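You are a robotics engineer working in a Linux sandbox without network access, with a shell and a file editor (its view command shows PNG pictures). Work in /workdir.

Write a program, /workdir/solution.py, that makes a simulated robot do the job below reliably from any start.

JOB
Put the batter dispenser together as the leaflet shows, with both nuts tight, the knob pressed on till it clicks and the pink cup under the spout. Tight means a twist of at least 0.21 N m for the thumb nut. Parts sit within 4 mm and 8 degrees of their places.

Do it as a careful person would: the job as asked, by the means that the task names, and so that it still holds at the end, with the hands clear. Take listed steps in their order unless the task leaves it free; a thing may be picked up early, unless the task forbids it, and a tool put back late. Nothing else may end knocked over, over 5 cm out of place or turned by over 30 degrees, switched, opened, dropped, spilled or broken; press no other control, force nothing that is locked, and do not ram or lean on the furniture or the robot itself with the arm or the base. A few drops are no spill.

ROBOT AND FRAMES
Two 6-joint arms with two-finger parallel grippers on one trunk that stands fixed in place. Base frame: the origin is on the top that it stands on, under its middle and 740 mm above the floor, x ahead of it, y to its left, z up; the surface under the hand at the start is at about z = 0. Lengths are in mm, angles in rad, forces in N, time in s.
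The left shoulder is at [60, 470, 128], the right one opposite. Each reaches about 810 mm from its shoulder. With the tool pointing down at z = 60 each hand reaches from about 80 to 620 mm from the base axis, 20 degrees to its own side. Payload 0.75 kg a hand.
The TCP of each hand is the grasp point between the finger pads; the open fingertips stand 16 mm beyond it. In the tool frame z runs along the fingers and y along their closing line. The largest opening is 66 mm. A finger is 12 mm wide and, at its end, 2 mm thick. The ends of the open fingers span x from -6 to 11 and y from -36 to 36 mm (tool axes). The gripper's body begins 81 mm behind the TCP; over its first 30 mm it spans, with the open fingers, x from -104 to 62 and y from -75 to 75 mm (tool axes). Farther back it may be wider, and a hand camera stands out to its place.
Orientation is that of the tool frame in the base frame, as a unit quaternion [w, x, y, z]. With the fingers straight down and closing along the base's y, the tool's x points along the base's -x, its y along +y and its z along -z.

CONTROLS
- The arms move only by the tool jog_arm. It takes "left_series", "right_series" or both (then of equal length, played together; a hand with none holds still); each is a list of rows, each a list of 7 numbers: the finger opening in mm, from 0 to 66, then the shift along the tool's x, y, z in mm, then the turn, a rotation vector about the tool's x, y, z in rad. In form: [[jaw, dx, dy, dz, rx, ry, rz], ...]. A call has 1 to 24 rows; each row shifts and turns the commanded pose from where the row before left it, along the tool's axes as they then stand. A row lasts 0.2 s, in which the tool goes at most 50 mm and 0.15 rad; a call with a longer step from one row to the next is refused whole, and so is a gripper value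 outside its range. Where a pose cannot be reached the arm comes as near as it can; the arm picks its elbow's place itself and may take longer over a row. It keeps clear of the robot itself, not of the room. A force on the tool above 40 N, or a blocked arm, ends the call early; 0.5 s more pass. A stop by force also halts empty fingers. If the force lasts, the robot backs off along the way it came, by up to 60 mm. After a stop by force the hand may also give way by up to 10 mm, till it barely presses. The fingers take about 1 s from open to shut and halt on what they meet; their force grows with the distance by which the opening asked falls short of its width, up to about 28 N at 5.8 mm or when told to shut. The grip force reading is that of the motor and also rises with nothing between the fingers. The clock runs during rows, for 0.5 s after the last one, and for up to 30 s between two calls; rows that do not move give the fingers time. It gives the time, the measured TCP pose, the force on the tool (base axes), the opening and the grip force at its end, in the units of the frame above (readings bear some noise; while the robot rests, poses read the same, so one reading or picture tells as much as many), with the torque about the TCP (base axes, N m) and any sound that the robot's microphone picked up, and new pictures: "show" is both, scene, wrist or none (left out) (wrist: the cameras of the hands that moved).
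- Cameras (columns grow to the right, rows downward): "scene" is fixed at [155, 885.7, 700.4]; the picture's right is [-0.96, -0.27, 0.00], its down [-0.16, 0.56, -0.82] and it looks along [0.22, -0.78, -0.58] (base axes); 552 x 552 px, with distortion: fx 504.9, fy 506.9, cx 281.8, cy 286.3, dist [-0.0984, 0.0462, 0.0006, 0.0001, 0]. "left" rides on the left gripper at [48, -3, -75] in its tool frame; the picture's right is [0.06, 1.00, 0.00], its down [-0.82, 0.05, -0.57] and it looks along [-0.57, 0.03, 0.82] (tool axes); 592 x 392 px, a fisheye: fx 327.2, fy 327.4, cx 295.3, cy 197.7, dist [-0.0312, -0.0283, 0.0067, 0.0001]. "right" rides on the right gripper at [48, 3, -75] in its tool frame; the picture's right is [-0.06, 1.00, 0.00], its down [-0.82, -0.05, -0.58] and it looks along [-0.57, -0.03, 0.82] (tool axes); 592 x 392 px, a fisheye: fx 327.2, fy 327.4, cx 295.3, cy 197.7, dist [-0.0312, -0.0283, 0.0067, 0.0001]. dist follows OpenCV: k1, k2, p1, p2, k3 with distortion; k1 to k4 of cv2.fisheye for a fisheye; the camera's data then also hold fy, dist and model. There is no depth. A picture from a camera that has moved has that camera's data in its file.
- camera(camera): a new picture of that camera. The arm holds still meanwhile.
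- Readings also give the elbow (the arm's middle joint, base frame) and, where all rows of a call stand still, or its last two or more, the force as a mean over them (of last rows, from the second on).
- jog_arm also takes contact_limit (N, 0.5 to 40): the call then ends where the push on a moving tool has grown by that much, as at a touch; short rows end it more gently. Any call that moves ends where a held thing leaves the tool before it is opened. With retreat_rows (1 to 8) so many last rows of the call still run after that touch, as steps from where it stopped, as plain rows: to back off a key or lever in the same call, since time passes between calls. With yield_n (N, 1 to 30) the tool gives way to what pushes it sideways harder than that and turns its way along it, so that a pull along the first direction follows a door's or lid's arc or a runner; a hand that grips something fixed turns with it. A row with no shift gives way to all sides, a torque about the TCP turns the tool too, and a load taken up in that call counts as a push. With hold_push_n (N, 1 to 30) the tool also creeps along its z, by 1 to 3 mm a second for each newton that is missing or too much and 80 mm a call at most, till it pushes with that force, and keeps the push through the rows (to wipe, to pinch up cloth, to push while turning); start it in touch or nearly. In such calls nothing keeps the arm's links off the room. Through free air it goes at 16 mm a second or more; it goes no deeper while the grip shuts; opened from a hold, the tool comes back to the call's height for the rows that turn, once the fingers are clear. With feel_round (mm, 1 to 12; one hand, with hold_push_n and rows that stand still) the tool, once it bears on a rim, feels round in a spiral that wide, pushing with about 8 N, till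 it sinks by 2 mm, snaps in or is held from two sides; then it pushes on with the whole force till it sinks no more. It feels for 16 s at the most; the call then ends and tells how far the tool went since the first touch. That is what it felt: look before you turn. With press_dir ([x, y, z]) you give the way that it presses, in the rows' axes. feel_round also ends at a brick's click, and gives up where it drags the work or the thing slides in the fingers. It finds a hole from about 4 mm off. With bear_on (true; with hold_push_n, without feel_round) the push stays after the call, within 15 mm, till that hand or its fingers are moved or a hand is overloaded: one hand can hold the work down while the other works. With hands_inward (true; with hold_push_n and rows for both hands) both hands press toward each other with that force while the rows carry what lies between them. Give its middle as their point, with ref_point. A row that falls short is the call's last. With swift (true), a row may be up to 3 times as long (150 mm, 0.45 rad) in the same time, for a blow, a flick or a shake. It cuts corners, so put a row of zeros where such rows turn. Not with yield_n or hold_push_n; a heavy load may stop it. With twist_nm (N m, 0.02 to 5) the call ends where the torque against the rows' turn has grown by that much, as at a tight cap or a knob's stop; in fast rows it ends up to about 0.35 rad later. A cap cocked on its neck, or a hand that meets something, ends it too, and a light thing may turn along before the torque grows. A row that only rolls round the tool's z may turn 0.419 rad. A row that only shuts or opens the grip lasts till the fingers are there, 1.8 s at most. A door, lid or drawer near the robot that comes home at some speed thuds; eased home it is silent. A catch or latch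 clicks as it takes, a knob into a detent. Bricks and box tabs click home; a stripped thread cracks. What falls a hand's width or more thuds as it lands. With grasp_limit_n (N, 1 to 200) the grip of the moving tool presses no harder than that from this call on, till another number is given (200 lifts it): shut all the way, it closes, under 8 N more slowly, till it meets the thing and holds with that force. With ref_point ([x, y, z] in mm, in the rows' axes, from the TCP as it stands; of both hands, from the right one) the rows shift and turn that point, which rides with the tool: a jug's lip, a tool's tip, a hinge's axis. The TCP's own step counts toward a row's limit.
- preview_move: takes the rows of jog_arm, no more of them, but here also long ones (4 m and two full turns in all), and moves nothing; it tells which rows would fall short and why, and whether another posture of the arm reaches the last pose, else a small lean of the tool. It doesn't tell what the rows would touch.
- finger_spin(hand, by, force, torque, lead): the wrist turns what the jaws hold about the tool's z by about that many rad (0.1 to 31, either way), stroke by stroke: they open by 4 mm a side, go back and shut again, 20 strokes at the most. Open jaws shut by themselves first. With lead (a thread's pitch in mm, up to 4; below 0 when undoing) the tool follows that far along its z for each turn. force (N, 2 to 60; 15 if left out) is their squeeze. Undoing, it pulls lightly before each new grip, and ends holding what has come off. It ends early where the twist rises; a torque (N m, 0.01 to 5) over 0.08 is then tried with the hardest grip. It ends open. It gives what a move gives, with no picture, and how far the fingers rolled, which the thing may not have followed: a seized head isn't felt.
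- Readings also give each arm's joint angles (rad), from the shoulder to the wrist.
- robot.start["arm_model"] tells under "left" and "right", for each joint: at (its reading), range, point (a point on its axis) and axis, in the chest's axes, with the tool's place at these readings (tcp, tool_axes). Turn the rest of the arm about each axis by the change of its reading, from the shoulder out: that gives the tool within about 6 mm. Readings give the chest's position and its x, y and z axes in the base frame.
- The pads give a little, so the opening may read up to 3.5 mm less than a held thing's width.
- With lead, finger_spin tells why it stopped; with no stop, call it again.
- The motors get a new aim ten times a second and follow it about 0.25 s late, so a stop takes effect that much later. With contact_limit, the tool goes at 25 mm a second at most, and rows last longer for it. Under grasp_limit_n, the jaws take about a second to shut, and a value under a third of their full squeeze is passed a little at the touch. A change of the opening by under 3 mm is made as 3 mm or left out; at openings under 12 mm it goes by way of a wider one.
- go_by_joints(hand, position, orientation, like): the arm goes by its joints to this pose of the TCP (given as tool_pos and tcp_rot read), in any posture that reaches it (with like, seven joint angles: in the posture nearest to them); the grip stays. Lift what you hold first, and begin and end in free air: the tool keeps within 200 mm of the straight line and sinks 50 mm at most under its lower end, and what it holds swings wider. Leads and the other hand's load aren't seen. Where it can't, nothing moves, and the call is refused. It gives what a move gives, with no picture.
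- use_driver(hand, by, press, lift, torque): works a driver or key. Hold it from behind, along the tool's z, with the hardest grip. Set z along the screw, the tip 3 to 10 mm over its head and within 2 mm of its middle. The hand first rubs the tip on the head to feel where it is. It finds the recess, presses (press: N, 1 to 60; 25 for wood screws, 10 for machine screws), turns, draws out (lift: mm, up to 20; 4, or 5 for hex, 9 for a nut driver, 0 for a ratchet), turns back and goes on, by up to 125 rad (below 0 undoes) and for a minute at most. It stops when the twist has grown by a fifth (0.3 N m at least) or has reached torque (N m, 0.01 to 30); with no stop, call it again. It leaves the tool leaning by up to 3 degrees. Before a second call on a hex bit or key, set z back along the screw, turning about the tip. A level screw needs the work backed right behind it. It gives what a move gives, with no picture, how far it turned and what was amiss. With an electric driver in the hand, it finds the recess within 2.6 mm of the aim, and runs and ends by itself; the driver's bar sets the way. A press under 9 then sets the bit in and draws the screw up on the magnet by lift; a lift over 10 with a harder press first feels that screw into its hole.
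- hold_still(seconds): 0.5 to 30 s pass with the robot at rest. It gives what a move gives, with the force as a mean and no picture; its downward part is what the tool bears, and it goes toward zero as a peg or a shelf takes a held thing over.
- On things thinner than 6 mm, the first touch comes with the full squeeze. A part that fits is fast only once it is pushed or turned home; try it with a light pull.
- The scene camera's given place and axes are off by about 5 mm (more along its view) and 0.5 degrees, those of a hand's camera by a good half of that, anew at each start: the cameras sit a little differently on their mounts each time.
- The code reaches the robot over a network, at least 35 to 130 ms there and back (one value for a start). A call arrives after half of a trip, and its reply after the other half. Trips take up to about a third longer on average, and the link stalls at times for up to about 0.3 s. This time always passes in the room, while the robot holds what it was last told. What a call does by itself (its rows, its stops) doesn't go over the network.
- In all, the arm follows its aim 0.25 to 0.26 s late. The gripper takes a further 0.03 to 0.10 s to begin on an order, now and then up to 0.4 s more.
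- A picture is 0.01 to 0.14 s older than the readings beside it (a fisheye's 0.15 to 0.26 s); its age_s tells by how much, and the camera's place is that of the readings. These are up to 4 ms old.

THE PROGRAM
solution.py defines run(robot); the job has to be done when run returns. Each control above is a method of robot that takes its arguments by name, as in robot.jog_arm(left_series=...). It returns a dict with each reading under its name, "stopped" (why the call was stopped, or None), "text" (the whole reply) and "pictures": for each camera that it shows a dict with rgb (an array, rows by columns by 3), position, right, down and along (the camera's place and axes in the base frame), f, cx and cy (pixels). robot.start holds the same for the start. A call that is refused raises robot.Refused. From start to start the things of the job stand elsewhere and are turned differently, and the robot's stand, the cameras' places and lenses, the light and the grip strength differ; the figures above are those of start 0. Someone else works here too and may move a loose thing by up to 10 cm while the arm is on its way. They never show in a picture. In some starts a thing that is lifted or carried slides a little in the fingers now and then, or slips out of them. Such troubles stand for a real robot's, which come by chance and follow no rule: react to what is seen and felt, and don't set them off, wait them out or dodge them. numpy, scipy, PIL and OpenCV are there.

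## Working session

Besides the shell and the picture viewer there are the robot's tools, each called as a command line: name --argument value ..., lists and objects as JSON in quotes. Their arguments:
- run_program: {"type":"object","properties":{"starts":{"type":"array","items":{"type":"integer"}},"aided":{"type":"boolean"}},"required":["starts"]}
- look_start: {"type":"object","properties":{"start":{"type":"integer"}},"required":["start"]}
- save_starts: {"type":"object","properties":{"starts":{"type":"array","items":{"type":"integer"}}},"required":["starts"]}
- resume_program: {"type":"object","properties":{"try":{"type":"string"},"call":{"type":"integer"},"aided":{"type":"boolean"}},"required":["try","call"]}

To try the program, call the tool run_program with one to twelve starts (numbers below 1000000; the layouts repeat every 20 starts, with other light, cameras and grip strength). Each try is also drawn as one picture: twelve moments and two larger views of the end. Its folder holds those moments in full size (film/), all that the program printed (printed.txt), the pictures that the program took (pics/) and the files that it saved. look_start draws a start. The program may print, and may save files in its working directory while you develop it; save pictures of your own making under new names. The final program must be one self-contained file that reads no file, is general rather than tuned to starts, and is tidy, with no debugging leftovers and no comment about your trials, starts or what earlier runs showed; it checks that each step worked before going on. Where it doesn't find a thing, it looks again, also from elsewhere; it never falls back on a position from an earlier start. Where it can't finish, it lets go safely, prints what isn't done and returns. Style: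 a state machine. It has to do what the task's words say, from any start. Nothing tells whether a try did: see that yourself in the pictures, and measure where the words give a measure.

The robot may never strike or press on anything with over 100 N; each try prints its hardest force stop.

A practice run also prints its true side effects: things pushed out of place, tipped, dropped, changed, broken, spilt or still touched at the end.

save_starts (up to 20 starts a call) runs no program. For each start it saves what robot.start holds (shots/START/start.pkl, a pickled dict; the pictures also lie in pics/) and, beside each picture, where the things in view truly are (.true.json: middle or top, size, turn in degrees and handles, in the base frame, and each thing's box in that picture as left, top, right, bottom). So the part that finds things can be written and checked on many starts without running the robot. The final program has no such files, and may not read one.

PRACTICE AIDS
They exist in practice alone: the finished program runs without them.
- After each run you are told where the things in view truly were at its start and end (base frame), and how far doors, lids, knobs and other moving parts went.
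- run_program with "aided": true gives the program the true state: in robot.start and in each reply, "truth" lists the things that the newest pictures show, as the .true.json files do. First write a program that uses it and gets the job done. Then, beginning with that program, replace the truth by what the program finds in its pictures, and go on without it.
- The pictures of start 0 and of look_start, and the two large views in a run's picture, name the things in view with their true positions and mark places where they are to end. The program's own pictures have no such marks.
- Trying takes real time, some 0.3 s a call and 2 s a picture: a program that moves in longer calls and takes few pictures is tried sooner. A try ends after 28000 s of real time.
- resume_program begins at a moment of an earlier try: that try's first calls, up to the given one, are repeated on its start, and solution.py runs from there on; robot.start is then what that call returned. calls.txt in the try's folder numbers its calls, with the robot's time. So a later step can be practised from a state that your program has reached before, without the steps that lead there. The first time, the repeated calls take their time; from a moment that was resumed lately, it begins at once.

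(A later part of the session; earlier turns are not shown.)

```bash
cd /workdir; cat src/90_job.py
```

```text
# -------------------------------------------------------------------------------- the job

# A part meets its guide with its foot at mouth, and ends with it at seat on its base. It has to be
# lined up to within play; once it is less than caught above its seat, the guide keeps it on its way.
Step = collections.namedtuple("Step", "label name guide mouth base seat play caught")
STEPS = (
    Step("the cup in the ring", "cup", "stand", (0, 0, 34), "stand", (0, 0, 26), 0.7, 4),
    Step("the yoke on the posts", "yoke", "stand", (0, 0, STUD_TOP), "stand", (0, 0, POST_TOP), 0.5, 18),
    Step("the first nut tight", "nut", "stand", (POST_SPAN, 0, STUD_TOP), "stand", (POST_SPAN, 0, 168), 0.6, 10),
    Step("the second nut tight", "nut", "stand", (-POST_SPAN, 0, STUD_TOP), "stand", (-POST_SPAN, 0, 168), 0.6, 10),
    Step("the funnel in the yoke", "funnel", "yoke", (0, 0, 12), "yoke", (0, 0, YOKE_THICKNESS - FLANGE), 4, 22),
    Step("the rod in the funnel", "rod", "funnel", (0, 0, FUNNEL_TOP), "funnel", (0, 0, 0.5), 2.5, 20),
    Step("the spring over the rod", "spring", "rod", (0, 0, ROD_TOP), "rod", (0, 0, COLLAR_TOP), 0.8, 70),
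    Step("the lid on the funnel", "lid", "rod", (0, 0, ROD_TOP), "funnel", (0, 0, FUNNEL_TOP - LID_SKIRT), 0.6, 12),
    Step("the knob pressed on", "knob", "rod", (0, 0, ROD_TOP), "rod", (0, 0, ROD_TOP - 10), 0.6, 6),
)
RELEASE_HEIGHT, FUNNEL_SHOULDER = dict(nut=7.0, spring=22.0), 17.0
THREAD_PITCH, LIGHT_GRIP, TIGHT, TWIST_AIM = 1.25, 8, 0.21, 0.31
SEARCH_ORDER = ("stand", "leaflet", "lid", "yoke", "funnel", "cup", "knob", "rod", "nut", "nut", "spring")
WORKPLACE, PATIENCE = np.array([300.0, 0, 0]), 10


class Job(Worker):
    """The state machine: each state is a method that returns the next state."""

    def __init__(self, robot):
        super().__init__(robot)
        self.stock = [Part(name) for name in SEARCH_ORDER]
        self.named = {part.name: part for part in self.stock}
        self.stand, self.mounted = self.named["stand"], {}
        self.step = self.part = self.plan = self.rest = None
        self.counts, self.eyes, self.stand_ready = collections.Counter(), [], False
        self.idle_twists, self.clicks_before = {hand: [0.05] for hand in self.rig.hands}, 0

    def advance(self, state):
        try:
            return state()
        except Trouble as trouble:
            print("Trouble in %s: %s" % (state.__name__, trouble))
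            log("TROUBLE", trouble)
            if state == self.give_up:
                return self.report
            return self.recover if self.count("troubles") <= PATIENCE else self.give_up

    def count(self, what):
        """Counts one more of something within the present step."""
        self.counts[what, len(self.mounted)] += 1
        return self.counts[what, len(self.mounted)]

    def mouth(self):
        guide, seat = self.named[self.step.guide].frame, self.seat()
        return pose(place(guide, self.step.mouth), swing(seat[:3, 2], guide[:3, 2]) @ seat[:3, :3])

    def seat(self, step=None):
        step = step or self.step
        return self.named[step.base].frame @ pose(step.seat)

    def built(self):
        return [self.stand] + list(self.mounted.values())

    def mates(self):
        names = (self.step.guide, self.step.base) + ("yoke",) * (self.step.name in ("nut", "rod")) + ("lid",) * (self.step.name == "knob")
        return [self.named[name] for name in dict.fromkeys(names)]

    def seating(self, step, part):
        """How far a part lies beside and above its seat, and how far it leans."""
        off = inverse(self.seat(step)) @ part.pose_at(self.rig.postures())
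        askew = abs(np.arcsin(off[1, 0])) * POST_SPAN if part.name == "yoke" else 0
        return norm(off[:2, 3]) + askew, off[2, 3], lean(off)

    def seated(self, step, part):
        beside, above, tilt = self.seating(step, part)
        return beside < 3.5 and abs(above) < 3 and tilt < 7 * DEG

    def caught(self):
        beside, above, tilt = self.seating(self.step, self.part)
        return beside < 4.5 and -4 < above < self.step.caught and tilt < 10 * DEG

    def put_on_seat(self, step, part, height=0.0):
        self.world.attach(part, self.named[step.base], pose(step.seat + height * Z), spread(0.4, 0.25, 0.002, 0.003))

    def shake_assembly(self, slide):
        """Allows for a slide of the stand, and for the play of the parts on it."""
        self.world.loosen_together(self.built(), spread(slide, 0, 0, slide / 150))
        for part in self.mounted.values():
            self.world.loosen_together([part], spread(0.1, 0.03, 0.005 * (part.name == "rod")))

    # ---- finding things

    def survey(self):
        """Looks over the table for all that is unknown or no longer in its place."""
        views = self.look_round(self.count("surveys") - 1)
        if self.board.frame is None and not self.finder.find_board(views):
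            self.world.lose(self.board)
            raise Trouble("the board is not in sight")
        if self.stand.frame is not None:
            self.shake_assembly(3)
        if self.stand.frame is None or not self.follow(views, self.built() + [self.board], spread(0, 0, 0), spread(6, 0, 0, 0.05)):
            self.find_assembly(views)
        for part in self.stock:
            if part not in self.built() and (part.frame is None or self.world.support(views, part)[0] < SEEN):
                self.finder.find(views, part)
        return self.next_step

    def find_assembly(self, views):
        """Finds the stand anew, and the mounted parts with it."""
        for part in self.built():
            self.world.lose(part)
        if not self.finder.find(views, self.stand):
            raise Trouble("the stand is not in sight")
        self.level(self.stand)
        self.stand_ready = self.stand_ready and bool(self.mounted)
        for _ in range(2):
            for step, part in self.mounted.items():
                self.put_on_seat(step, part)
            self.world.fit(views, self.built())
            if STEPS[2] not in self.mounted or self.world.support(views, self.mounted[STEPS[2]])[0] > 0.35:
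                break
            self.world.put(self.stand, self.stand.frame @ self.stand.spins()[1], spread(1, 0.2, 0.001, 0.005))

    def next_step(self):
        self.step = next((step for step in STEPS if step not in self.mounted), None)
        if self.step is None:
            return self.review
        if not self.stand_ready:
            return self.ready_stand
        if self.counts["approaches", len(self.mounted)] and self.part.frame is None:
            return self.search_guide
        loose = [part for part in self.stock if part.name == self.step.name and part not in self.mounted.values()]
        part = min([part for part in loose if part.frame is not None], default=None,
                   key=lambda part: norm(part.centre() - self.mouth()[:3, 3]))
        self.part = part or loose[0]
        if part is None or not self.inspect(part):
            raise Trouble("the %s is not in sight" % self.step.name)
        return self.assess

    def search_guide(self):
        """Looks for a part that has gone missing on its way: it may have stayed on its guide."""
        self.put_on_seat(self.step, self.part, 3)
        views = self.close_looks(self.part)
        self.shake_assembly(2)
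        self.world.fit(views, self.mates(), searches=(5,))
        guesses = [(0, shifted(self.seat(), height * Z)) for height in range(0, 21, 4)]
        if not self.finder.choose(views, self.part, guesses, (4,)):
            raise Trouble("the %s is not in sight" % self.step.name)
        return self.assess

    def assess(self):
        if self.step.name == "nut" and self.caught():
            return self.return_to_nut
        if self.seated(self.step, self.part) and (self.step.name != "knob" or self.rig.clicks > self.clicks_before):
            return self.step_done
        return self.choose_grasp

    # ---- the stand

    def ready_stand(self):
        """Sees to it that the stand is level and within reach of both hands."""
        if not self.inspect(self.stand):
            raise Trouble("the stand is not where it was")
        log("stand", describe(self.stand.frame), "reach %.0f" % out_of_reach(self.rig, self.stand.frame))
        fine = out_of_reach(self.rig, self.stand.frame) < 5 and lean(self.stand.frame) < 2 * DEG
        carry = None if fine or self.count("stand plans") > 6 else stand_carry(self.planner, self.stand)
        if carry is None:
            self.stand_ready = True
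            return self.next_step
        site, holds, in_way = carry
        log("site", describe(site), [part.name for part in in_way])
        if in_way:
            self.part, self.rest = in_way[0], site
            return self.clear_site
        self.park(*self.rig.hands)
        self.carry(self.stand, site, holds)
        return self.ready_stand

    def clear_site(self):
        part, planner = self.part, self.planner
        if not self.inspect(part):
            raise Trouble("the %s is not where it was" % part.name)
        keep_off = [place(frame, self.stand.skin) for frame in carry_frames(self.stand.frame, self.rest)]
        found = planner.relay(part, planner.picks(part, part.frame, ANY_PITCH), part.centre(), np.any, keep_off)
        if found is None:
            raise Trouble("there is no way to move the %s" % part.name)
        self.plan, self.rest = found
        return self.pick

    # ---- fetching a part

    def direct_plan(self, at):
        release = shifted(self.seat(), RELEASE_HEIGHT.get(self.step.name, 0) * Z)
        return self.planner.transfer(self.part, self.planner.picks(self.part, at, self.part.grip.pitches), self.mouth(), release)

    def choose_grasp(self):
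        part, planner = self.part, self.planner
        self.plan, self.rest = self.direct_plan(part.frame), None
        if self.plan is None and self.count("relays") < 6:
            picks = planner.picks(part, part.frame, ANY_PITCH)
            self.plan, self.rest = (planner.relay(part, picks, WORKPLACE, self.direct_plan)
                                    or (part.name in LYING and planner.lay_down(part, picks, WORKPLACE)) or (None, None))
        if self.plan is None:
            raise Trouble("there is no way to take the %s" % part.name)
        log("plan", self.plan.hand.name, "%.2f" % self.plan.cost, "pitch %.0f" % (angle_between(self.plan.hold[:3, 2], -Z) / DEG), None if self.rest is None else self.rest[:3, 3])
        return self.pick

    def pick(self):
        part, hand = self.part, self.plan.hand
        self.grasp(part, hand, self.plan.hold)
        if part.name == "knob" and self.stand_ready and self.caught():
            self.eyes = [hand]
            return self.press
        self.rise(hand, LIFT)
        self.follow_load(part, [hand])
        return self.approach if self.rest is None else self.put_by

    def put_by(self):
        self.stand_on_board(self.part, self.rest @ self.plan.spin)
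        return self.next_step

    # ---- putting it in its place

    def watch_load(self, slide=0.7):
        self.shake_assembly(slide)
        views = self.follow_load(self.part, self.eyes, self.mates())
        if max(self.world.support([view], mate)[0] for mate in self.mates() for view in views) < SEEN:
            raise Trouble("the stand is not where it was")

    def hover(self, frame, tolerance):
        part = self.part
        miss = self.rig.settle(part.holder, frame @ self.plan.spin @ inverse(part.frame), part.frame[:3, 3], tolerance, 0.02 * tolerance, 10)
        log("   lined up miss %.2f" % miss, describe(inverse(frame @ self.plan.spin) @ part.holder.now() @ part.frame))

    def approach(self):
        """Brings the part right over its guide, under the eyes of both hands; each new try aims a little aside."""
        part, hand, tries = self.part, self.plan.hand, self.count("approaches") - 1
        self.reach(hand, shifted(self.mouth() @ self.plan.spin, HOVER * Z) @ inverse(part.frame))
        eye = self.watch([self.rig.other(hand)], self.mouth()[:3, 3] + 8 * Z, [part] + self.mates(),
                         [place(hand.now(), hand.mount[:3, 3])], radius=max(part.reach, 25))
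        self.eyes, aside = [hand] + [eye] * bool(eye), turn(Z * 2.4 * tries) @ X * 1.2 * (tries > 1)
        for height in (7.0, 2.0) if self.step.play < 2 else (5.0,):
            self.watch_load()
            self.hover(shifted(self.mouth(), height * Z + aside), self.step.play * (1 + (height > 6)))
        return self.insert

    def insert(self):
        step, part, hand = self.step, self.part, self.plan.hand
        mouth, end = self.mouth(), shifted(self.seat(), RELEASE_HEIGHT.get(step.name, 0) * Z)
        mouth[:2, 3] = place(hand.now(), part.frame[:3, 3])[:2]
        guided = 0 if step.name == "spring" else step.caught - RELEASE_HEIGHT.get(step.name, 0)
        if step.name == "funnel":
            mouth = shifted(end, (FUNNEL_SHOULDER + 2) * Z)
            self.rig.glide(hand, shifted(mouth, 6 * Z) @ self.plan.spin @ inverse(part.frame), 10)
            self.watch_load()
            self.hover(shifted(self.seat(), (FUNNEL_SHOULDER + 3) * Z), 0.5)
        self.lower(part, mouth @ self.plan.spin, end @ self.plan.spin, guided, -2.5 if step.name in ("nut", "knob") else 1)
        if step.name in ("nut", "lid", "knob") and self.seating(step, part)[1] > self.mouth()[2, 3] - self.seat()[2, 3] - 3:
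            self.rig.push(hand, 5, 6, feel_round=3)
            if step.name == "lid":
                self.lower(part, self.mouth() @ self.plan.spin, end @ self.plan.spin, guided, 1)
        self.watch_load(2)
        log("   seating", np.array(self.seating(step, part)) / [1, 1, DEG])
        if not self.caught():
            raise Trouble("the %s does not go on" % part.name)
        return {"nut": self.start_nut, "knob": self.press}.get(step.name, self.release)

    def release(self):
        self.let_go(self.plan.hand, release_gape(self.part.grip))
        return self.check

    def seen_on_seat(self, views, step, part, others):
        self.put_on_seat(step, part)
        self.world.loosen_together([part], spread(0, 0, 0.02 * (part.name == "rod")))
        seen = self.follow(views, [part] + others, spread(0.5, 0.3, 0.003, 0.003), spread(4, 5, 0.1, 0.05))
        log("check", part.name, round(seen, 2), np.array(self.seating(step, part)) / [1, 1, DEG])
        return seen and self.seated(step, part)

    def check(self):
        """Makes sure that the part has ended on its seat."""
        step, part, views = self.step, self.part, self.look(self.eyes)
        self.shake_assembly(1.5)
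        truth_line(self, part.name, "stand")
        if not self.seen_on_seat(views, step, part, self.mates()):
            raise Trouble("the %s is not seen on its seat" % part.name)
        return self.step_done

    def step_done(self):
        self.mounted[self.step], self.clicks_before = self.part, self.rig.clicks
        if self.part.name != "rod":
            self.put_on_seat(self.step, self.part)
        return self.next_step

    # ---- the nuts

    def start_nut(self):
        """Frees the room for the first stroke, which is made with the nut held fast and bearing on its stud."""
        hand = self.plan.hand
        self.park(self.rig.other(hand))
        self.eyes, at = [hand], hand.now() @ self.part.frame
        self.lower(self.part, shifted(at, 10 * Z), at, 10, -6)
        self.put_on_seat(self.step, self.part, RELEASE_HEIGHT["nut"])
        return self.stroke

    def return_to_nut(self):
        """Takes up a nut that is on its stud already."""
        picks = self.planner.picks(self.part, self.part.frame, (0,))
        if not picks:
            raise Trouble("there is no way to take the nut")
        _, hand, hold = picks[0]
        self.plan = Plan(0, hand, hold, np.eye(4))
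        self.park(self.rig.other(hand))
        self.close_in(self.part, hand, hold)
        self.eyes = [hand]
        return self.regrip

    def roll_room(self, hand, sense):
        """How far the hand can roll round the nut in this sense."""
        space, step = self.planner.space(hand, release_gape(self.part.grip), [self.part]), -np.eye(6)[5] * hand.side * sense
        return next(angle for angle in np.arange(0, 7, 0.1) for joints in [hand.joints + (angle + 0.1) * step]
                    if joints[5] * step[5] > 2.85 or space.gap(joints) < 0)

    def nut_height(self):
        return max(self.seating(self.step, self.part)[1], 0)

    def twist(self, hand):
        """The twist on the nut: the reading, less what the wrist needs to turn freely."""
        return hand.twist - max(np.median(self.idle_twists[hand]), 0.03)

    def stroke(self):
        """Runs the nut down with a grip so light that it slips when the nut bears."""
        hand, height = self.plan.hand, self.nut_height()
        if self.count("strokes") % 20 == 0:
            raise Trouble("the nut does not run down")
        room = self.roll_room(hand, 1)
        while room > 0.05:
            angle = min(room, max((height - 1) / THREAD_PITCH * 2 * np.pi, 1.0))
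            self.rig.roll(hand, angle)
            room, height = room - angle, height - THREAD_PITCH * angle / (2 * np.pi)
            self.put_on_seat(self.step, self.part, max(height, 0))
            log("   stroke %.1f twist %.2f height %.1f" % (angle, hand.twist, height), hand.force)
            if height > 1.5:
                self.idle_twists[hand].append(hand.twist)
            elif self.twist(hand) > 0.08 or height < -0.6:
                return self.tighten
        return self.regrip

    def regrip(self):
        """Opens, rolls back and centres the fingers on the nut again."""
        part, hand, rig = self.part, self.plan.hand, self.rig
        rig.set_jaws([hand], release_gape(part.grip))
        room, views = self.roll_room(hand, -1), []
        for _ in range(2):
            rig.roll(hand, -room / 2)
            views.append(rig.picture(hand))
        height = self.nut_height()
        self.shake_assembly(2)
        self.world.loosen(hand, 8 * hand.UNREST)
        self.put_on_seat(self.step, part, height)
        if not self.follow(views, self.mates() + [part], spread(0, 0, 0)) or self.world.support(views, part)[0] < 0.35:
            raise Trouble("the nut is not seen on its stud")
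        axis = self.seat()
        tool = pose(place(axis, (self.nut_height() + 22) * Z), swing(hand.now()[:3, 2], -axis[:3, 2]) @ hand.now()[:3, :3])
        log("   nut", describe(inverse(axis) @ part.frame), "hand", describe(inverse(tool) @ hand.now()), "stand", self.stand.frame[:3, 3])
        rig.settle(hand, tool, 10 * Z, 0.6)
        rig.relax(hand)
        rig.set_jaws([hand], 0, LIGHT_GRIP)
        if not self.grips(hand, part):
            raise Trouble("the fingers missed the nut")
        return self.stroke

    def tighten(self):
        """Turns on with the full grip, in small steps, till the twist stays high."""
        hand, twists = self.plan.hand, [0.1]
        self.rig.set_jaws([hand], 0)
        room = self.roll_room(hand, 1)
        while room > 0.15 and len(twists) < 40:
            angle = 0.04 if twists[-1] > 0.08 else 0.15
            self.rig.roll(hand, angle)
            room -= angle
            twists.append(self.twist(hand))
            if np.mean(twists[-3:]) > TWIST_AIM or np.mean(twists[-15:]) > 1.2 * TIGHT:
                log("   twists", np.round(100 * np.array(twists)))
                return self.release
        log("   twists", np.round(100 * np.array(twists)))
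        return self.regrip

    # ---- the knob

    def press(self):
        for force in (18, 24, 30, 30):
            if self.rig.clicks == self.clicks_before:
                self.rig.push(self.plan.hand, force, 24)
                log("   press", force, self.rig.clicks, np.array(self.seating(self.step, self.part)))
        if self.rig.clicks == self.clicks_before:
            raise Trouble("the knob does not click")
        return self.release

    # ---- trouble, and the end

    def recover(self):
        """Frees the hands, or gets a part that is still held ready for another try."""
        for hand in self.rig.hands:
            part = self.load(hand)
            if part and not self.grips(hand, part):
                self.world.lose(part)
            elif part and not (self.stand_ready and part.name in ("nut", "knob") and self.caught()):
                self.rise(hand, 25)
                if self.refind_load(part) and self.rest is None and self.count("retries") % 4:
                    return self.approach
                return self.put_down
            if hand.jaw < WIDEST or self.planner.space(hand, WIDEST).gap(hand.joints) < 15:
                self.let_go(hand, min(max(hand.opening + 16, hand.jaw), WIDEST))
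        return self.survey

    def put_down(self):
        """Stands a held part on a free place of the board."""
        part = self.part
        found = self.planner.relay(part, [(0, part.holder, inverse(part.frame))], place(part.holder.now(), 0 * Z), np.any)
        if found is None:
            raise Trouble("there is no place for the %s" % part.name)
        self.stand_on_board(part, found[1] @ found[0].spin)
        return self.survey

    def review(self):
        """Looks whether the parts that lie loose in the dispenser are still in place."""
        if self.count("reviews") < 3:
            for step in (STEPS[0], STEPS[7]):
                part = self.mounted[step]
                views = self.close_looks(part)
                self.shake_assembly(1.5)
                if views and not self.seen_on_seat(views, step, part, [self.named[step.base]]):
                    del self.mounted[step]
                    return self.next_step
        return self.finish

    def give_up(self):
        for hand in self.rig.hands:
            if self.load(hand) and self.grips(hand, self.load(hand)):
                self.put_down()
            elif hand.jaw == 0:
                self.let_go(hand, WIDEST)
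        return self.finish

    def finish(self):
        self.park(*self.rig.hands)
        return self.report

    def report(self):
        missing = [step.label for step in STEPS if step not in self.mounted]
        print("Not done: " + ", ".join(missing) if missing else "The dispenser is put together.")


def run(robot):
    job = Job(robot)
    state = job.survey
    while state:
        state = job.advance(state)
```

```bash
cd /workdir; cat src/86_skills.py src/82_stand.py
```

```text
# ----------------------------------------------------------------------------- skills

LOOKOUTS = ((210, 390, -90), (170, 150, -30), (330, 110, -70), (290, 260, 10), (410, 280, -50), (470, 400, -95))


class Worker:
    """Looks at parts, takes them and sets them down."""

    def __init__(self, robot):
        self.world, self.board = World(), Part("board")
        self.rig, self.finder = Rig(robot, self.world), Finder(self.world, self.board)
        self.planner = Planner(self.rig, self.board)

    def load(self, hand):
        return next((part for part in self.world.parts if part.holder is hand), None)

    def go(self, hand, goal, jaw=None):
        """Travels to a posture, sending the other hand home if it is in the way."""
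        jaw, other = hand.jaw if jaw is None else jaw, self.rig.other(hand)
        route = self.planner.space(hand, max(jaw, hand.opening)).route(hand.joints, goal)
        if route is None and travel(other.joints, other.home) > 40 and goal is not hand.home:
            self.park(other)
            route = self.planner.space(hand, max(jaw, hand.opening)).route(hand.joints, goal)
        if route is None:
            raise Trouble("no free route for the %s hand" % hand.name)
        hand.jaw = jaw
        self.rig.move({hand: route})

    def reach(self, hand, tool, jaw=None):
        goal = min(hand.postures(tool), key=discomfort, default=None)
        if goal is None:
            raise Trouble("a pose is out of reach")
        self.go(hand, goal, jaw)

    def park(self, *hands):
        for hand in hands:
            if travel(hand.joints, hand.home) > 40:
                self.go(hand, hand.home)

    def look_round(self, variant):
        """Pictures of the whole table, from places that change with the variant."""
        views, swerve = [], turn(Z * 2.4 * variant) @ X * min(variant, 1)
        self.park(*self.rig.hands)
        for hand in self.rig.hands:
            for x, y, yaw in LOOKOUTS:
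                tool = pose((x + 30 * swerve[0], (y + 30 * swerve[1]) * hand.side, 290), facing((yaw + 15 * swerve[0]) * hand.side * DEG))
                space = self.planner.space(hand, WIDEST)
                paths = (space.along([shifted(tool, rise * Z)], 25) for rise in (0, 45, 80))
                for path in itertools.islice(filter(None, paths), 1):
                    self.go(hand, path[0], WIDEST)
                    views.append(self.rig.picture(hand))
            self.park(hand)
        return views

    def watch(self, hands, focus, parts, avoid=(), **options):
        """Takes one of the free hands to where it sees the parts well; returns that hand, or None."""
        choices = {hand: self.planner.viewpoint(hand, focus, parts, avoid, **options) for hand in hands}
        hand = max(hands, key=lambda each: choices[each][0])
        if choices[hand][0] > 0:
            self.go(hand, choices[hand][1], WIDEST)
            return hand
        return None

    def close_looks(self, part):
        """Pictures of a part from two sides."""
        views, near = [], max(140, 2.2 * part.reach)
        for _ in range(2):
            hand = self.watch(self.rig.hands, part.centre(), [part], [view.eye for view in views], radius=part.reach,
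                              distances=(near, near + 45, near + 110), slopes=(20, 32, 45, 60))
            if hand:
                views.append(self.rig.picture(hand))
        return views

    def inspect(self, part):
        """Makes sure from near how a part lies; tells whether it is there."""
        views = self.close_looks(part)
        found = bool(views) and self.finder.refind(views, part)
        if found:
            self.level(part)
            self.world.fit(views, [part])
            debug_views(self, views, [part])
        return found

    def level(self, part):
        """A part that stands nearly upright on one floor stands quite upright on it."""
        foot = place(part.frame, part.skin[part.skin[:, 2] < part.skin[:, 2].min() + 1])
        if part.name == "stand":
            if lean(part.frame) < 2 * DEG:
                flat = pose(np.r_[part.frame[:2, 3], BOARD_TOP], swing(part.frame[:3, 2], Z) @ part.frame[:3, :3])
                self.world.put(part, flat, spread(2, 0.2, 0.0007, 0.01))
        elif part.name in SMALL and lean(part.frame) < 12 * DEG and abs(self.finder.floor(foot) - part.frame[2, 3]).max() < 4:
            self.world.put(part, resting(part, np.r_[part.centre()[:2], self.finder.floor(foot).max()]), spread(1, 0.5, 0.002))
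        elif part.name != "yoke":
            self.world.put(part, righted(part.frame), spread(1, 1, 0.01))

    def follow(self, views, parts, near, far=None):
        """Refits parts of which the first may have moved a little, or else by more; returns its support, 0 if it is not seen."""
        fits = []
        for doubt, searches in ((near, (5,)), (far, (24, 4))):
            if doubt is not None and max([support for support, _ in fits], default=0) < CLEARLY_SEEN:
                saved = self.world.snapshot()
                self.world.loosen(parts[0], doubt)
                self.world.fit(views, parts, searches=searches)
                support, count = self.world.support(views, parts[0])
                log("   follow", parts[0].name, searches[0], round(support, 2), count, np.array([100 * self.world.support([v], p)[0] for p in parts for v in views]).round())
                debug_views(self, views, parts)
                if support > SEEN and count > 12:
                    fits.append((support - 0.002 * searches[0], self.world.snapshot()))
                self.world.restore(saved, views)
        if not fits:
            return 0.0
        support, snapshot = max(fits, key=lambda fit: fit[0])
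        self.world.restore(snapshot, views)
        return support

    def look(self, hands):
        return [self.rig.picture(hand) for hand in hands]

    def grips(self, hand, part):
        return max(part.grip.width - 6, 0.8) < hand.opening < part.grip.width + 4

    def close_in(self, part, hand, hold):
        """Brings the open fingers round a part, looking at it on the way."""
        rig = self.rig
        self.reach(hand, backed(part.frame @ hold, APPROACH), gape(part.grip))
        for distance in (22, 5):
            before = part.centre()
            seen = self.follow(self.look([hand]), [part], spread(1, 0.3, 0.003, 0.005), spread(8, 0.5, 0.005, 0.05))
            if not seen or norm(part.centre() - before) > 7:
                raise Trouble("the %s is not where it was" % part.name)
            tool = part.frame @ hold
            rig.settle(hand, backed(tool, max(distance, min(norm(hand.now()[:3, 3] - tool[:3, 3]) - 8, 35))), tolerance=1.5, tries=4)
            rig.glide(hand, backed(tool, distance))
        if rig.settle(hand, tool, part.grip.depth * Z) > 4:
            raise Trouble("the fingers do not get round the %s" % part.name)

    def grasp(self, part, hand, hold):
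        self.park(self.rig.other(hand))
        self.close_in(part, hand, hold)
        self.rig.set_jaws([hand], 0, part.grip.force)
        log("   grip opening %.1f" % hand.opening)
        if not self.grips(hand, part):
            raise Trouble("the fingers missed the %s" % part.name)
        frame = inverse(hand.now()) @ part.frame
        self.world.put(part, shifted(frame, -Y * (frame @ hold)[1, 3]), spread(0.5, 0.5, 0.01, 0.01), hand)

    def follow_load(self, part, eyes, others=()):
        """Refits a held part, and the things near it, from new pictures."""
        views = self.look(eyes)
        if not self.grips(part.holder, part) or not self.follow(views, [part, *others], spread(1, 1, 0.03, 0.01), spread(4, 4, 0.15, 0.05)):
            raise Trouble("the %s has slipped" % part.name)
        log("   in hand", describe(part.frame))
        return views

    def refind_load(self, part):
        """Looks with both hands how a part now sits in the fingers; tells whether they see it."""
        hand, before = part.holder, part.frame
        at, pads = hand.now() @ before, place(hand.now(), part.grip.depth * Z)
        eye = self.watch([self.rig.other(hand)], place(at, part.middle), [part], [place(hand.now(), hand.mount[:3, 3])], radius=part.reach)
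        views = self.look(filter(None, (hand, eye)))
        guesses = [(0, turned(at, turn(hand.now()[:3, 1] * angle * DEG), pads)) for angle in range(-60, 61, 12)]
        found = self.finder.choose(views, part, guesses, (24, 8, 4))
        self.world.put(part, inverse(hand.now()) @ part.frame if found else before, spread(1, 1, 0.02, 0.02), hand)
        return bool(found)

    def let_go(self, hand, opening):
        """Opens the fingers and draws them back."""
        part = self.load(hand)
        if part:
            self.world.put(part, hand.now() @ part.frame, spread(1, 1, 0.02, 0.01))
        self.rig.set_jaws([hand], opening)
        self.withdraw(hand)

    def withdraw(self, hand):
        for distance in (APPROACH, 0.75 * APPROACH, 0.5 * APPROACH):
            if hand.posture_near(backed(hand.now(), distance), hand.joints, margin=0.05) is not None:
                self.rig.glide(hand, backed(hand.now(), distance), 10)
                break

    def rise(self, hand, height):
        """Goes straight up, by the height or as far as the arm allows."""
        for share in (1, 0.7, 0.4):
            joints = hand.posture_near(shifted(hand.now(), share * height * Z), hand.joints, margin=0.05)
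            if joints is not None and abs(joints - hand.joints).max() < 1.0:
                self.rig.glide(hand, shifted(hand.now(), share * height * Z))
                break

    def lower(self, part, mouth, seat, guided=0.0, enough=-2.5):
        """Lowers a held part from mouth toward seat till it bears, or till its height over the seat is small enough.
        Below the height guided, the part is left to find its own way sideways."""
        hand, last = part.holder, np.inf
        foot, span = part.frame[:3, 3], max(mouth[2, 3] - seat[2, 3], 1.0)
        for _ in range(40):
            here, push = place(hand.now(), foot), -hand.strain(foot)[2]
            height = here[2] - seat[2, 3]
            log("     lower h %.1f push %.1f off" % (height, push), (here - blend(seat, mouth, np.clip(height / span, 0, 1))[:3, 3])[:2], hand.force)
            if push > 12 or height < enough or (push > (3.5 if height < 2 else 7) and last - height < 0.7):
                break
            step = 3.5 if height > span - 3 else np.clip((height - 3) / 2, 3, 14)
            at = blend(seat, mouth, np.clip((height - step) / span, 0, 1))
            at[2, 3], last = here[2] - step, height
            if height < guided:
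                at[:2, 3] += np.clip(here - at[:3, 3], -1.5, 1.5)[:2]
            self.rig.move({hand: [hand.correction(at @ inverse(part.frame), foot, 0.05, 0.9)]}, 10, free=False)

    def stand_on_board(self, part, rest):
        """Sets a held part down in a resting pose."""
        hand = part.holder
        self.reach(hand, shifted(rest, LIFT * Z) @ inverse(part.frame))
        self.follow([self.rig.picture(hand)], [part, self.board], spread(1, 1, 0.03, 0.01), spread(4, 4, 0.15, 0.05))
        self.rig.glide(hand, shifted(rest, 9 * Z) @ inverse(part.frame))
        self.rig.settle(hand, shifted(rest, 5 * Z) @ inverse(part.frame), part.frame[:3, 3], 1.5, 0.03, 5)
        self.lower(part, shifted(rest, 5 * Z), rest)
        self.let_go(hand, release_gape(part.grip))

    def carry(self, stand, site, holds):
        """Moves the stand to a site, a post in each hand."""
        rig = self.rig
        for hand, hold in holds.items():
            self.close_in(stand, hand, hold)
        rig.set_jaws(rig.hands, 0)
        if not all(self.grips(hand, stand) for hand in rig.hands):
            raise Trouble("the fingers missed the posts")
        frames, paths = carry_frames(stand.frame, site), {}
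        frames = [blend(a, b, share) for a, b in zip(frames, frames[1:]) for share in (0.5, 1)] + [shifted(site, -2 * Z)]
        for hand in rig.hands:
            hold, path = inverse(stand.frame) @ hand.now(), [hand.joints]
            for frame in frames:
                path.append(hand.posture_near(frame @ hold, path[-1]))
                if path[-1] is None:
                    raise Trouble("the stand's site is out of reach")
            paths[hand] = path[1:]
        heights = {hand: hand.now()[2, 3] for hand in rig.hands}
        try:
            rig.move(paths, 9, free=False)
        except Trouble:
            rig.move({hand: [hand.posture_for(shifted(hand.now(), (heights[hand] - hand.now()[2, 3]) * Z))] for hand in rig.hands}, 8, False)
            raise
        log("   carried", [(describe(hand.now()), hand.force, hand.opening) for hand in rig.hands])
        self.world.put(stand, site, spread(4, 1, 0.005, 0.03))
        for hand in rig.hands:
            rig.relax(hand)
        rig.set_jaws(rig.hands, gape(stand.grip))
        for hand in rig.hands:
            self.withdraw(hand)
# A nut is spun with the fingers straight down, and both hands have to reach the middle.
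# A stand that is too far off for that, or not level, is carried by its posts.

NUT_REACH, MIDDLE_REACH = 505.0, 600.0
CORNERS = np.array([(x, y, 0) for x in (-110, 110) for y in (-60, 60)])
SMALL = ("cup", "nut", "knob", "spring", "lid")


def out_of_reach(rig, frame):
    """By how much the work on a stand in this pose lies too far from the shoulders."""
    spots = place(frame, [POST_SPAN * X, -POST_SPAN * X, 0 * X])
    far = np.array([norm((spots - hand.shoulder())[:, :2]) for hand in rig.hands])
    return max(far[:, :2].min(0).max() - NUT_REACH, far[:, 2].max() - MIDDLE_REACH)


def plate_gap(frame, points):
    """How far the nearest of the points lies from the stand's plate, seen from above."""
    return norm((abs(local(frame, points)[:, :2]) - PLATE_HALF).clip(0)).min()


def stand_sites(planner, stand):
    """Level poses within reach for the stand, each with the small parts in its way; the best first."""
    clouds = {part: place(part.frame, part.skin) for part in planner.world.parts if part is not stand and part.name != "leaflet"}
    clouds = {part: cloud[cloud[:, 2] > BOARD_TOP + 4 * (part is planner.board) - 20 * (part is not planner.board)][::3] for part, cloud in clouds.items()}
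    heading, sites = np.arctan2(stand.frame[1, 0], stand.frame[0, 0]), []
    for x, y, spin in itertools.product(range(180, 420, 12), range(-120, 121, 12), np.arange(-90, 90, 10) * DEG):
        site = pose((x, y, BOARD_TOP), turn(Z * (heading + spin)))
        inset = (BOARD_HALF - abs(local(planner.board.frame, place(site, CORNERS))[:, :2])).min()
        reach = out_of_reach(planner.rig, site)
        if inset > -15 and reach < -5:
            gaps = {part: plate_gap(site, cloud) for part, cloud in clouds.items()}
            in_way = [part for part, gap in gaps.items() if gap < 12]
            if all(part.name in SMALL for part in in_way):
                room = min(gap for part, gap in gaps.items() if part not in in_way and part is not planner.board)
                cost = norm(site[:3, 3] - stand.frame[:3, 3]) / 200 + abs(spin) + 3.5 * len(in_way)
                sites.append((cost + max(45 - room, 0) / 15 + max(reach + 30, 0) / 30 + max(5 - inset, 0) / 10, site, in_way))
    return [option[1:] for option in sorted(sites, key=lambda option: option[0])]


def carry_frames(start, site):
    high = max(start[2, 3], site[2, 3]) + 42
    over = [pose(np.r_[frame[:2, 3], high], site[:3, :3] if frame is site else swing(frame[:3, 2], Z) @ frame[:3, :3]) for frame in (start, site)]
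    return [start] + [blend(*over, share) for share in np.linspace(0, 1, 6)] + [site]


def stand_carry(planner, stand):
    """A site for the stand, a hold on a post for each hand and the parts in the way; or None."""
    rig, grip, tried = planner.rig, stand.grip, []
    spaces = {hand: planner.space(hand, gape(grip), [stand], True) for hand in rig.hands}
    others = np.vstack(planner.skins([stand, planner.board]))
    for site, in_way in stand_sites(planner, stand):
        frames = carry_frames(stand.frame, site)
        swept = np.vstack([local(frame, others[::2]) for frame in frames[1:-1]])
        repeat = any(norm(site[:3, 3] - old[:3, 3]) + 100 * norm(site[:3, 0] - old[:3, 0]) < 25 for old in tried)
        if repeat or ((abs(swept[:, :2]) < PLATE_HALF + 15).all(1) & (swept[:, 2] > -4)).any():
            continue
        tried.append(site)
        plans = []
        for ends in (stand.spins(), stand.spins()[::-1]):
            choice = []
            for hand, end in zip(rig.hands, ends):
                options = [end @ hold_at(grip, pitch * DEG, 1, heading * DEG) for pitch in grip.pitches for heading in range(45, 316, 15)]
                choice.append(planner.best(spaces[hand], [(hold, [backed(frames[0] @ hold, APPROACH)] + [frame @ hold for frame in frames]
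                                                           + [backed(site @ hold, APPROACH)]) for hold in options], 10))
            if all(choice) and hands_apart(planner, frames, [hold for _, hold in choice]):
                plans.append((choice[0][0] + choice[1][0], dict(zip(rig.hands, [hold for _, hold in choice]))))
        if plans:
            return site, min(plans, key=lambda plan: plan[0])[1], in_way
        if len(tried) > 25:
            break
    return None


def hands_apart(planner, frames, both):
    for frame in frames[::2] + frames[-1:]:
        left, right = [min(hand.postures(frame @ hold), key=discomfort) for hand, hold in zip(planner.rig.hands, both)]
        if Space(planner.rig.left, planner.board, [arm_skin(planner.rig.right.links(right), 40)], 40).gap(left) < 20:
            return False
    return True
```

```bash
cd /workdir; cat src/70_hand.py src/80_plans.py
```

```text
# -------------------------------------------------------------------------- the hands

SAG = np.array([0, 46, 19, 100, 70, 0]) * 1e-3
PLAY, PLAY_UNDER_LOAD = np.array([2, 4.6, 2, 3, 3, 4]) * 1e-3, np.array([0, 31, 10, 0, 0, 0]) * 1e-3
LEVERS, LEVEL_FIRST = np.array([450, 500, 400, 150, 220, 110.0]), np.array([1, 1, 0.4])


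class Trouble(Exception):
    """A step did not work out and has to be tried anew."""


def travel(a, b):
    return norm((b - a) * LEVERS)


class Hand(Arm):
    """An arm with soft joints, whose command has to lead it by their sag and dead band."""

    def __init__(self, name, side):
        super().__init__(side)
        self.name, self.jaw, self.drift = name, WIDEST, np.zeros(6)
        self.joints = self.command = self.opening = self.force = self.twist = None
        self.home = self.postures(pose((290, 380 * side, 330), facing(-0.37 * side, 0.2)))[0]

    def note(self, reply):
        angles = np.delete(reply[self.name + "_joint angles"], 2)
        rotation = Rotation.from_quat(np.roll(reply[self.name + "_tcp_rot"], -1)).as_matrix()
        self.joints = self.read_posture(angles, reply[self.name + "_tool_pos"], rotation, (0.1, 0.002))
        self.opening, self.force = reply[self.name + "_opening"], np.array(reply[self.name + "_wrist_force"])
        self.twist = -rotation[:, 2] @ reply[self.name + "_ft_torque"]

    def now(self):
        return self.tool(self.joints)

    def shoulder(self):
        return self.base[:3, 3]

    def friction(self, joints):
        """Sag and half the dead band of each joint."""
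        weight = place(self.tool(joints, False), -120 * Z)
        load = self.jacobian(joints, False).T @ np.r_[Z, np.cross(weight, Z)] / 1000
        return SAG * load, PLAY + PLAY_UNDER_LOAD * abs(load)

    def slack(self):
        """Where each command lies in its joint's dead band."""
        return self.command - self.joints - self.friction(self.joints)[0] - self.drift

    def strain(self, point):
        """How far the command of a point of the tool lies beyond what the dead bands explain."""
        slack, play = self.slack(), self.friction(self.joints)[1]
        motion = self.jacobian(self.joints) @ (slack - np.clip(slack, -play, play))
        return motion[:3] + np.cross(motion[3:], place(self.now(), point))

    def commands(self, path):
        """Two commands for each posture: one takes up the dead band, the next one moves."""
        out, command, here = [], self.command, self.joints
        for goal in path:
            sense = np.sign(goal - here) * (abs(goal - here) > 2e-4)
            (sag, play), (next_sag, next_play) = self.friction(here), self.friction(goal)
            ready = command + sense * np.maximum(0.8 * play - sense * (command - here - sag - self.drift), 0)
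            command = ready + goal - here + next_sag - sag + sense * (next_play - play)
            out, here = out + [ready, command], goal
        return out

    def learn(self, step, before, free):
        """A joint that has just moved has its command at the edge of its dead band, or beyond it if something bears on the hand."""
        sense = np.sign(step)
        beyond = sense * self.slack() - self.friction(self.joints)[1]
        self.drift += np.clip(sense * (self.joints - before) / 0.009, 0, 0.85) * sense * (beyond if free else beyond.clip(max=0))

    def rows(self, commands):
        frames = self.tool(commands, False)
        steps = np.linalg.inv(frames[:-1]) @ frames[1:]
        return np.c_[np.full(len(steps), self.jaw), steps[:, :3, 3], turn_of(steps[:, :3, :3])]

    def posture_for(self, tool):
        joints = self.posture_near(tool, self.joints)
        if joints is None or abs(joints - self.joints).max() > 1.2:
            raise Trouble("a pose is out of reach")
        return joints

    def correction(self, tool, point, tilt, ease=0.3):
        """The posture that puts a point of the tool in its place. The wrist rests while the tilt is fine, the elbow
        while the point misses by less than ease without it, and no joint turns back through its dead band for a trifle."""
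        if norm(turn_of(tool[:3, :3] @ self.now()[:3, :3].T)) > tilt:
            return self.posture_for(tool)
        at, slope = place(self.now(), point), self.jacobian(self.joints)[:, :3]
        slope, miss = slope[:3] - skew(at) @ slope[3:], place(tool, point) - at
        step = np.r_[np.linalg.lstsq(slope[:, :2], miss, rcond=None)[0], 0]
        if norm(miss - slope @ step) > ease:
            step = np.linalg.solve(slope, miss)
        trifling = (norm(slope.T * LEVEL_FIRST) * abs(step) < 0.3) & (step * self.slack()[:3] < 0)
        return self.joints + np.r_[step * ~trifling, 0, 0, 0]


class Rig:
    """Moves the hands and takes the pictures."""

    def __init__(self, robot, world):
        self.robot, self.world, self.clicks = robot, world, 0
        self.hands = self.left, self.right = Hand("left", 1), Hand("right", -1)
        self.note(robot.start)
        for hand in self.hands:
            hand.command = hand.joints
            world.enter(hand, hand.SPREAD)

    def other(self, hand):
        return self.right if hand is self.left else self.left

    def note(self, reply):
        for hand in self.hands:
            hand.note(reply)

    def jog(self, series, **options):
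        try:
            reply = self.robot.jog_arm(**{hand.name + "_series": np.asarray(rows).tolist() for hand, rows in series.items()}, **options)
        except self.robot.Refused as refusal:
            raise Trouble("a move was refused: %s" % refusal) from None
        self.note(reply)
        self.clicks += any(line.startswith("heard") and ("snap" in line or "click" in line) for line in reply["text"].splitlines())
        return reply

    def postures(self):
        return {hand: hand.joints for hand in self.hands}

    def openings(self):
        return {hand: hand.opening for hand in self.hands}

    def picture(self, hand):
        picture = self.robot.camera(camera=hand.name)["pictures"][hand.name]
        tool = camera_pose(picture) @ inverse(hand.nominal_mount)
        hand.joints = hand.read_posture(hand.joints, tool[:3, 3], tool[:3, :3], (0.05, 0.0001))
        self.world.loosen(hand, hand.UNREST)
        return View(picture, hand, self.postures(), self.openings())

    def play(self, tracks, stride=35.0, rest=1, **options):
        """Runs the hands' commands through their tracks of joint commands, in step with each other."""
        dense = {hand: [hand.command] for hand in tracks}
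        for goals in zip(*tracks.values()):
            lines = {hand: np.linspace(dense[hand][-1], goal, 9) for hand, goal in zip(tracks, goals)}
            rows = np.vstack([hand.rows(commands) for hand, commands in lines.items()])
            count = int(8.5 * max(norm(rows[:, 1:4]).max() / stride, norm(rows[:, 4:]).max() / 0.12)) + 1
            for hand, commands in lines.items():
                dense[hand].extend(np.linspace(commands[0], commands[-1], count + 1)[1:])
        dense = {hand: np.array(commands + commands[-1:] * rest) for hand, commands in dense.items()}
        for first in range(0, max(map(len, dense.values())) - 1, 24):
            parts = {hand: commands[first:first + 25] for hand, commands in dense.items()}
            reply = self.jog({hand: hand.rows(part) for hand, part in parts.items()}, **options)
            for hand, part in parts.items():
                hand.command = hand.posture_near(hand.tool(part[-1], False), hand.joints, False, -1)
            if reply["stopped"] or any(travel(hand.command, hand.joints) > 120 for hand in tracks):
                self.resync(*tracks)
                raise Trouble("a move was stopped: %s" % reply["stopped"])

    def resync(self, *hands):
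        for hand in hands:
            hand.command, hand.drift = hand.joints, np.zeros(6)

    def move(self, paths, stride=35.0, free=True):
        """Takes the hands along their paths of postures, which have the same length."""
        before = {hand: ([hand.joints] + list(path))[-2] for hand, path in paths.items()}
        self.play({hand: hand.commands(path) for hand, path in paths.items()}, stride, 1 if stride > 14 else 2)
        for hand, path in paths.items():
            hand.learn(path[-1] - before[hand], before[hand], free)

    def settle(self, hand, tool, point=0 * Z, tolerance=0.8, tilt=0.02, tries=8, free=True):
        """Creeps up on a near pose; returns the distance that is left."""
        for left in range(tries, -1, -1):
            miss = norm((place(tool, point) - place(hand.now(), point)) * LEVEL_FIRST)
            leaning = norm(turn_of(tool[:3, :3] @ hand.now()[:3, :3].T)) > tilt
            if not left or (miss < tolerance and not leaning):
                return miss
            self.move({hand: [hand.correction(tool, point, tilt if left > tries // 2 else 3 * tilt)]}, 12, free)

    def glide(self, hand, tool, stride=15.0, free=True):
        """Goes straight to a near pose."""
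        start = hand.now()
        count = int(norm(tool[:3, 3] - start[:3, 3]) / 40) + 1
        self.move({hand: [hand.posture_for(blend(start, tool, (i + 1) / count)) for i in range(count)]}, stride, free)

    def relax(self, hand):
        """Sets each command to the middle of its dead band, so that the hand gives way evenly."""
        self.play({hand: [hand.command - hand.slack()]})

    def roll(self, hand, angle):
        """Turns the last joint alone, clockwise as the hand sees it."""
        count = int(abs(angle) / 0.35) + 1
        reply = self.jog({hand: [[hand.jaw, 0, 0, 0, 0, 0, angle / count]] * count + [[hand.jaw, 0, 0, 0, 0, 0, 0]] * 2})
        hand.command = hand.command - np.eye(6)[5] * hand.side * angle
        if reply["stopped"]:
            self.resync(hand)
            raise Trouble("a turn was stopped: %s" % reply["stopped"])

    def push(self, hand, force, rows, **options):
        """Presses straight down with a force while so many rows pass."""
        down = -hand.now()[2, :3]
        self.jog({hand: [[hand.jaw, 0, 0, 0, 0, 0, 0]] * rows}, hold_push_n=force, press_dir=down.tolist(), **options)
        self.resync(hand)

    def set_jaws(self, hands, opening, force=200):
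        for hand in hands:
            hand.jaw = opening
        self.play({hand: [hand.command] for hand in hands}, rest=6 if force < 20 else 4, grasp_limit_n=force)


# ------------------------------------------------------------------------------ plans

APPROACH, HOVER, LIFT = 45.0, 16.0, 40.0
ANY_PITCH = (0, 15, 30, 45, 60, 75, 90, 105, 120, 135, 150)
LYING = dict(knob=90, nut=38, cup=78)

# A hold is the tool's pose in the part's frame. Spin turns the part's goal about its axis.
Plan = collections.namedtuple("Plan", "cost hand hold spin")


def hold_at(grip, pitch, side=1, heading=0.0):
    rotation = facing(heading, pitch)
    point = np.array(grip.point, float) * [1, side, 1]
    position = point - rotation @ [2 * abs(np.sin(pitch)), 0, grip.depth]
    lowest = place(pose(position, rotation), [(-3, 0, FINGERTIP), (8, 0, FINGERTIP)])[:, 2].min()
    return pose(position + Z * max(grip.low - lowest, 0) * (abs(pitch) < 1.3), rotation)


def holds(grip, pitches):
    signed = sorted({sign * pitch for pitch in pitches for sign in (1, -1)}, key=abs)
    return [(pitch * DEG, hold_at(grip, pitch * DEG, side)) for pitch in signed for side in ((1, -1) if grip.point[1] else (1,))]


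def gape(grip):
    return min(WIDEST, grip.width + 24)


def release_gape(grip):
    return min(WIDEST, grip.width + 16)


def backed(tool, distance):
    return tool @ pose(-distance * Z)


def righted(frame):
    """The frame spun about its z so that its y lies level."""
    level = frame[2, :3]
    return frame @ pose(0 * Z, turn(Z * np.arctan2(level[1], level[0])))


def resting(part, spot, rotation=np.eye(3)):
    """The pose in which a part with this rotation lies on a spot."""
    frame = pose(spot - rotation @ part.middle, rotation)
    return shifted(frame, Z * (spot[2] - place(frame, part.skin)[:, 2].min()))


class Planner:
    """Chooses grasps, routes and viewpoints from what the world model holds."""

    def __init__(self, rig, board):
        self.rig, self.world, self.board = rig, rig.world, board

    def skins(self, skip=()):
        return [place(part.pose_at(self.rig.postures()), part.skin) for part in self.world.parts if part not in skip]

    def space(self, hand, opening=None, skip=(), alone=False, extra=()):
        held = [part for part in self.world.parts if part.holder is hand]
        obstacles, other = self.skins(held + list(skip)) + list(extra), self.rig.other(hand)
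        if not alone:
            obstacles.append(arm_skin(other.links(other.joints), other.opening))
        load = place(held[0].frame, held[0].skin) if held and held[0] not in skip else None
        return Space(hand, self.board, obstacles, hand.opening if opening is None else opening, load)

    @staticmethod
    def best(space, options, margin=2.0):
        """Of (key, tool poses) options, the most comfortable one with room: (cost, key), or None."""
        ranked = []
        for key, tools in options:
            costs = [min(map(discomfort, space.hand.postures(tool, margin=0.08)), default=np.inf) for tool in (tools[0], tools[-1])]
            ranked.append((np.mean(costs), key, tools))
        found = []
        for cost, key, tools in sorted(ranked, key=lambda option: option[0]):
            if cost > min([total for total, _ in found], default=50):
                break
            path = space.along(tools, margin)
            if path:
                found.append((cost + 0.05 * max(12 - space.gap(path[0]), 0) + 0.1 * max(3 - space.gap(path[-1]), 0), key))
        return min(found, key=lambda option: option[0], default=None)

    def pick_up(self, space, part, at, hold):
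        """The best turn of a hold about the part's axis for taking it: (cost, hold), or None."""
        for rise in np.linspace(0, part.grip.rise, 1 + int(np.ceil(part.grip.rise / 4))):
            options = []
            for spin in part.spins():
                tool = shifted(at @ spin @ hold, rise * Z)
                if tool[2, 2] < -0.15 and abs(tool[2, 1]) < 0.5 and space.hand.postures(shifted(tool, LIFT * Z)):
                    options.append((inverse(at) @ tool, [backed(tool, APPROACH), backed(tool, APPROACH / 2), tool]))
            found = self.best(space, options)
            if found or not options:
                return found and (found[0] + 0.05 * rise, found[1])
        return None

    def set_down(self, space, part, mouth, seat, hold):
        """The best spin of a part's goal for bringing it there: (cost, spin), or None."""
        options = []
        for spin in part.spins():
            first, last = mouth @ spin @ hold, seat @ spin @ hold
            if last[2, 2] < 0.05 and abs(last[2, 1]) < 0.5:
                options.append((spin, [shifted(first, HOVER * Z), blend(first, last, 0.5), backed(last, 25), last]))
        return self.best(space, options)

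    def picks(self, part, at, pitches):
        """The ways to take a part from a pose: (cost, hand, hold) each, the best first."""
        found = []
        for hand in self.rig.hands:
            space = self.space(hand, gape(part.grip), [part], True, [place(at, part.skin)])
            for pitch, hold in holds(part.grip, pitches):
                pick = self.pick_up(space, part, at, hold)
                if pick:
                    found.append((pick[0] + 0.5 * pitch ** 2 + 0.3 * (pitch < 0), hand, pick[1]))
        return sorted(found, key=lambda pick: pick[0])

    def transfer(self, part, picks, mouth, seat):
        """The best of the picks for bringing a part to a seat, or None."""
        spaces = {hand: self.space(hand, release_gape(part.grip), [part], True, [place(seat, part.skin)]) for hand in self.rig.hands}
        plans = []
        for cost, hand, hold in picks:
            put = all(plan.cost > cost for plan in plans) and self.set_down(spaces[hand], part, mouth, seat, hold)
            if put:
                plans.append(Plan(cost + put[0], hand, hold, put[1]))
        return min(plans, key=lambda plan: plan.cost, default=None)

    def free_spots(self, part, near, keep_off=()):
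        """Places on the board that have room round them, the nearest first."""
        grid = place(self.board.frame, [(x, y, BOARD_TOP) for x in range(-120, 121, 30) for y in range(-330, 331, 30)])
        points = np.vstack(self.skins([part]) + list(keep_off))
        room = cKDTree(points[points[:, 2] > BOARD_TOP + 4, :2]).query(grid[:, :2])[0] - part.reach
        order = np.argsort(norm(grid - near) - 2 * np.minimum(room, 70))
        return grid[order][room[order] > 22]

    def relay(self, part, picks, near, onward, keep_off=()):
        """A plan and a pose for standing a part on the board, such that onward(pose) holds; or None."""
        for spot in self.free_spots(part, near, keep_off)[:30] if picks else ():
            rest = resting(part, spot)
            plan = self.transfer(part, picks[:8], rest, rest)
            if plan and onward(rest):
                return plan, rest
        return None

    def lay_down(self, part, picks, near):
        """A plan and a pose for laying a part on its side, from where it can be stood up; or None."""
        for spot, heading in itertools.product(self.free_spots(part, near)[:10:2], np.arange(0, 360, 30) * DEG):
            rest = resting(part, spot, turn(Z * heading) @ turn(Y * LYING[part.name] * DEG))
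            plan = self.transfer(part, picks[:8], rest, rest)
            if plan and self.relay(part, self.picks(part, rest, ANY_PITCH[2:5]), near, np.any):
                return plan, rest
        return None

    def clear_share(self, hand, eye, focus, parts, radius):
        """How much of the parts' outlines near the focus an eye would see."""
        shares, postures = [], self.rig.postures()
        for part in parts:
            points = part.outline(part.pose_at(postures), eye, 0.02)[0]
            points = points[norm(points - focus) < radius]
            if len(points):
                shares.append(self.world.in_sight(hand, eye, points, part, postures, self.rig.openings()).mean())
        return (min(shares) + np.mean(shares)) / 2 if shares else 1.0

    def viewpoint(self, hand, focus, parts, avoid=(), distances=(165, 210, 280), slopes=(12, 25, 40, 60), radius=30.0):
        """A posture whose camera sees much of the parts near the focus, from a new side: (score, posture)."""
        space, options = self.space(hand, WIDEST), []
        for heading, slope, distance in itertools.product(np.arange(0, 360, 20) * DEG, slopes, distances):
            rotation = facing(heading, (55 - slope) * DEG)
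            sight = rotation @ hand.mount[:3, 2]
            tool = pose(focus - distance * sight - rotation @ hand.mount[:3, 3], rotation)
            joints = min(hand.postures(tool, margin=0.1), key=discomfort, default=None)
            if joints is not None and joints[2] > 0.4 and abs(joints[4]) > 0.25:
                fresh = min([norm(np.cross(sight, unit(focus - eye))) for eye in avoid], default=1)
                merit = (0.25 + fresh) * min(distances) / distance * np.exp(-0.15 * discomfort(joints) - 0.002 * abs(slope - slopes[1]))
                options.append((merit, joints, focus - distance * sight))
        found = []
        for merit, joints, eye in sorted(options, key=lambda option: -option[0]):
            if len(found) > 24 or merit < max([score for score, _ in found], default=0):
                break
            if space.gap(joints) > 30:
                found.append((merit * self.clear_share(hand, eye, focus, parts, radius), joints))
        return max(found, key=lambda option: option[0], default=(0, None))
```

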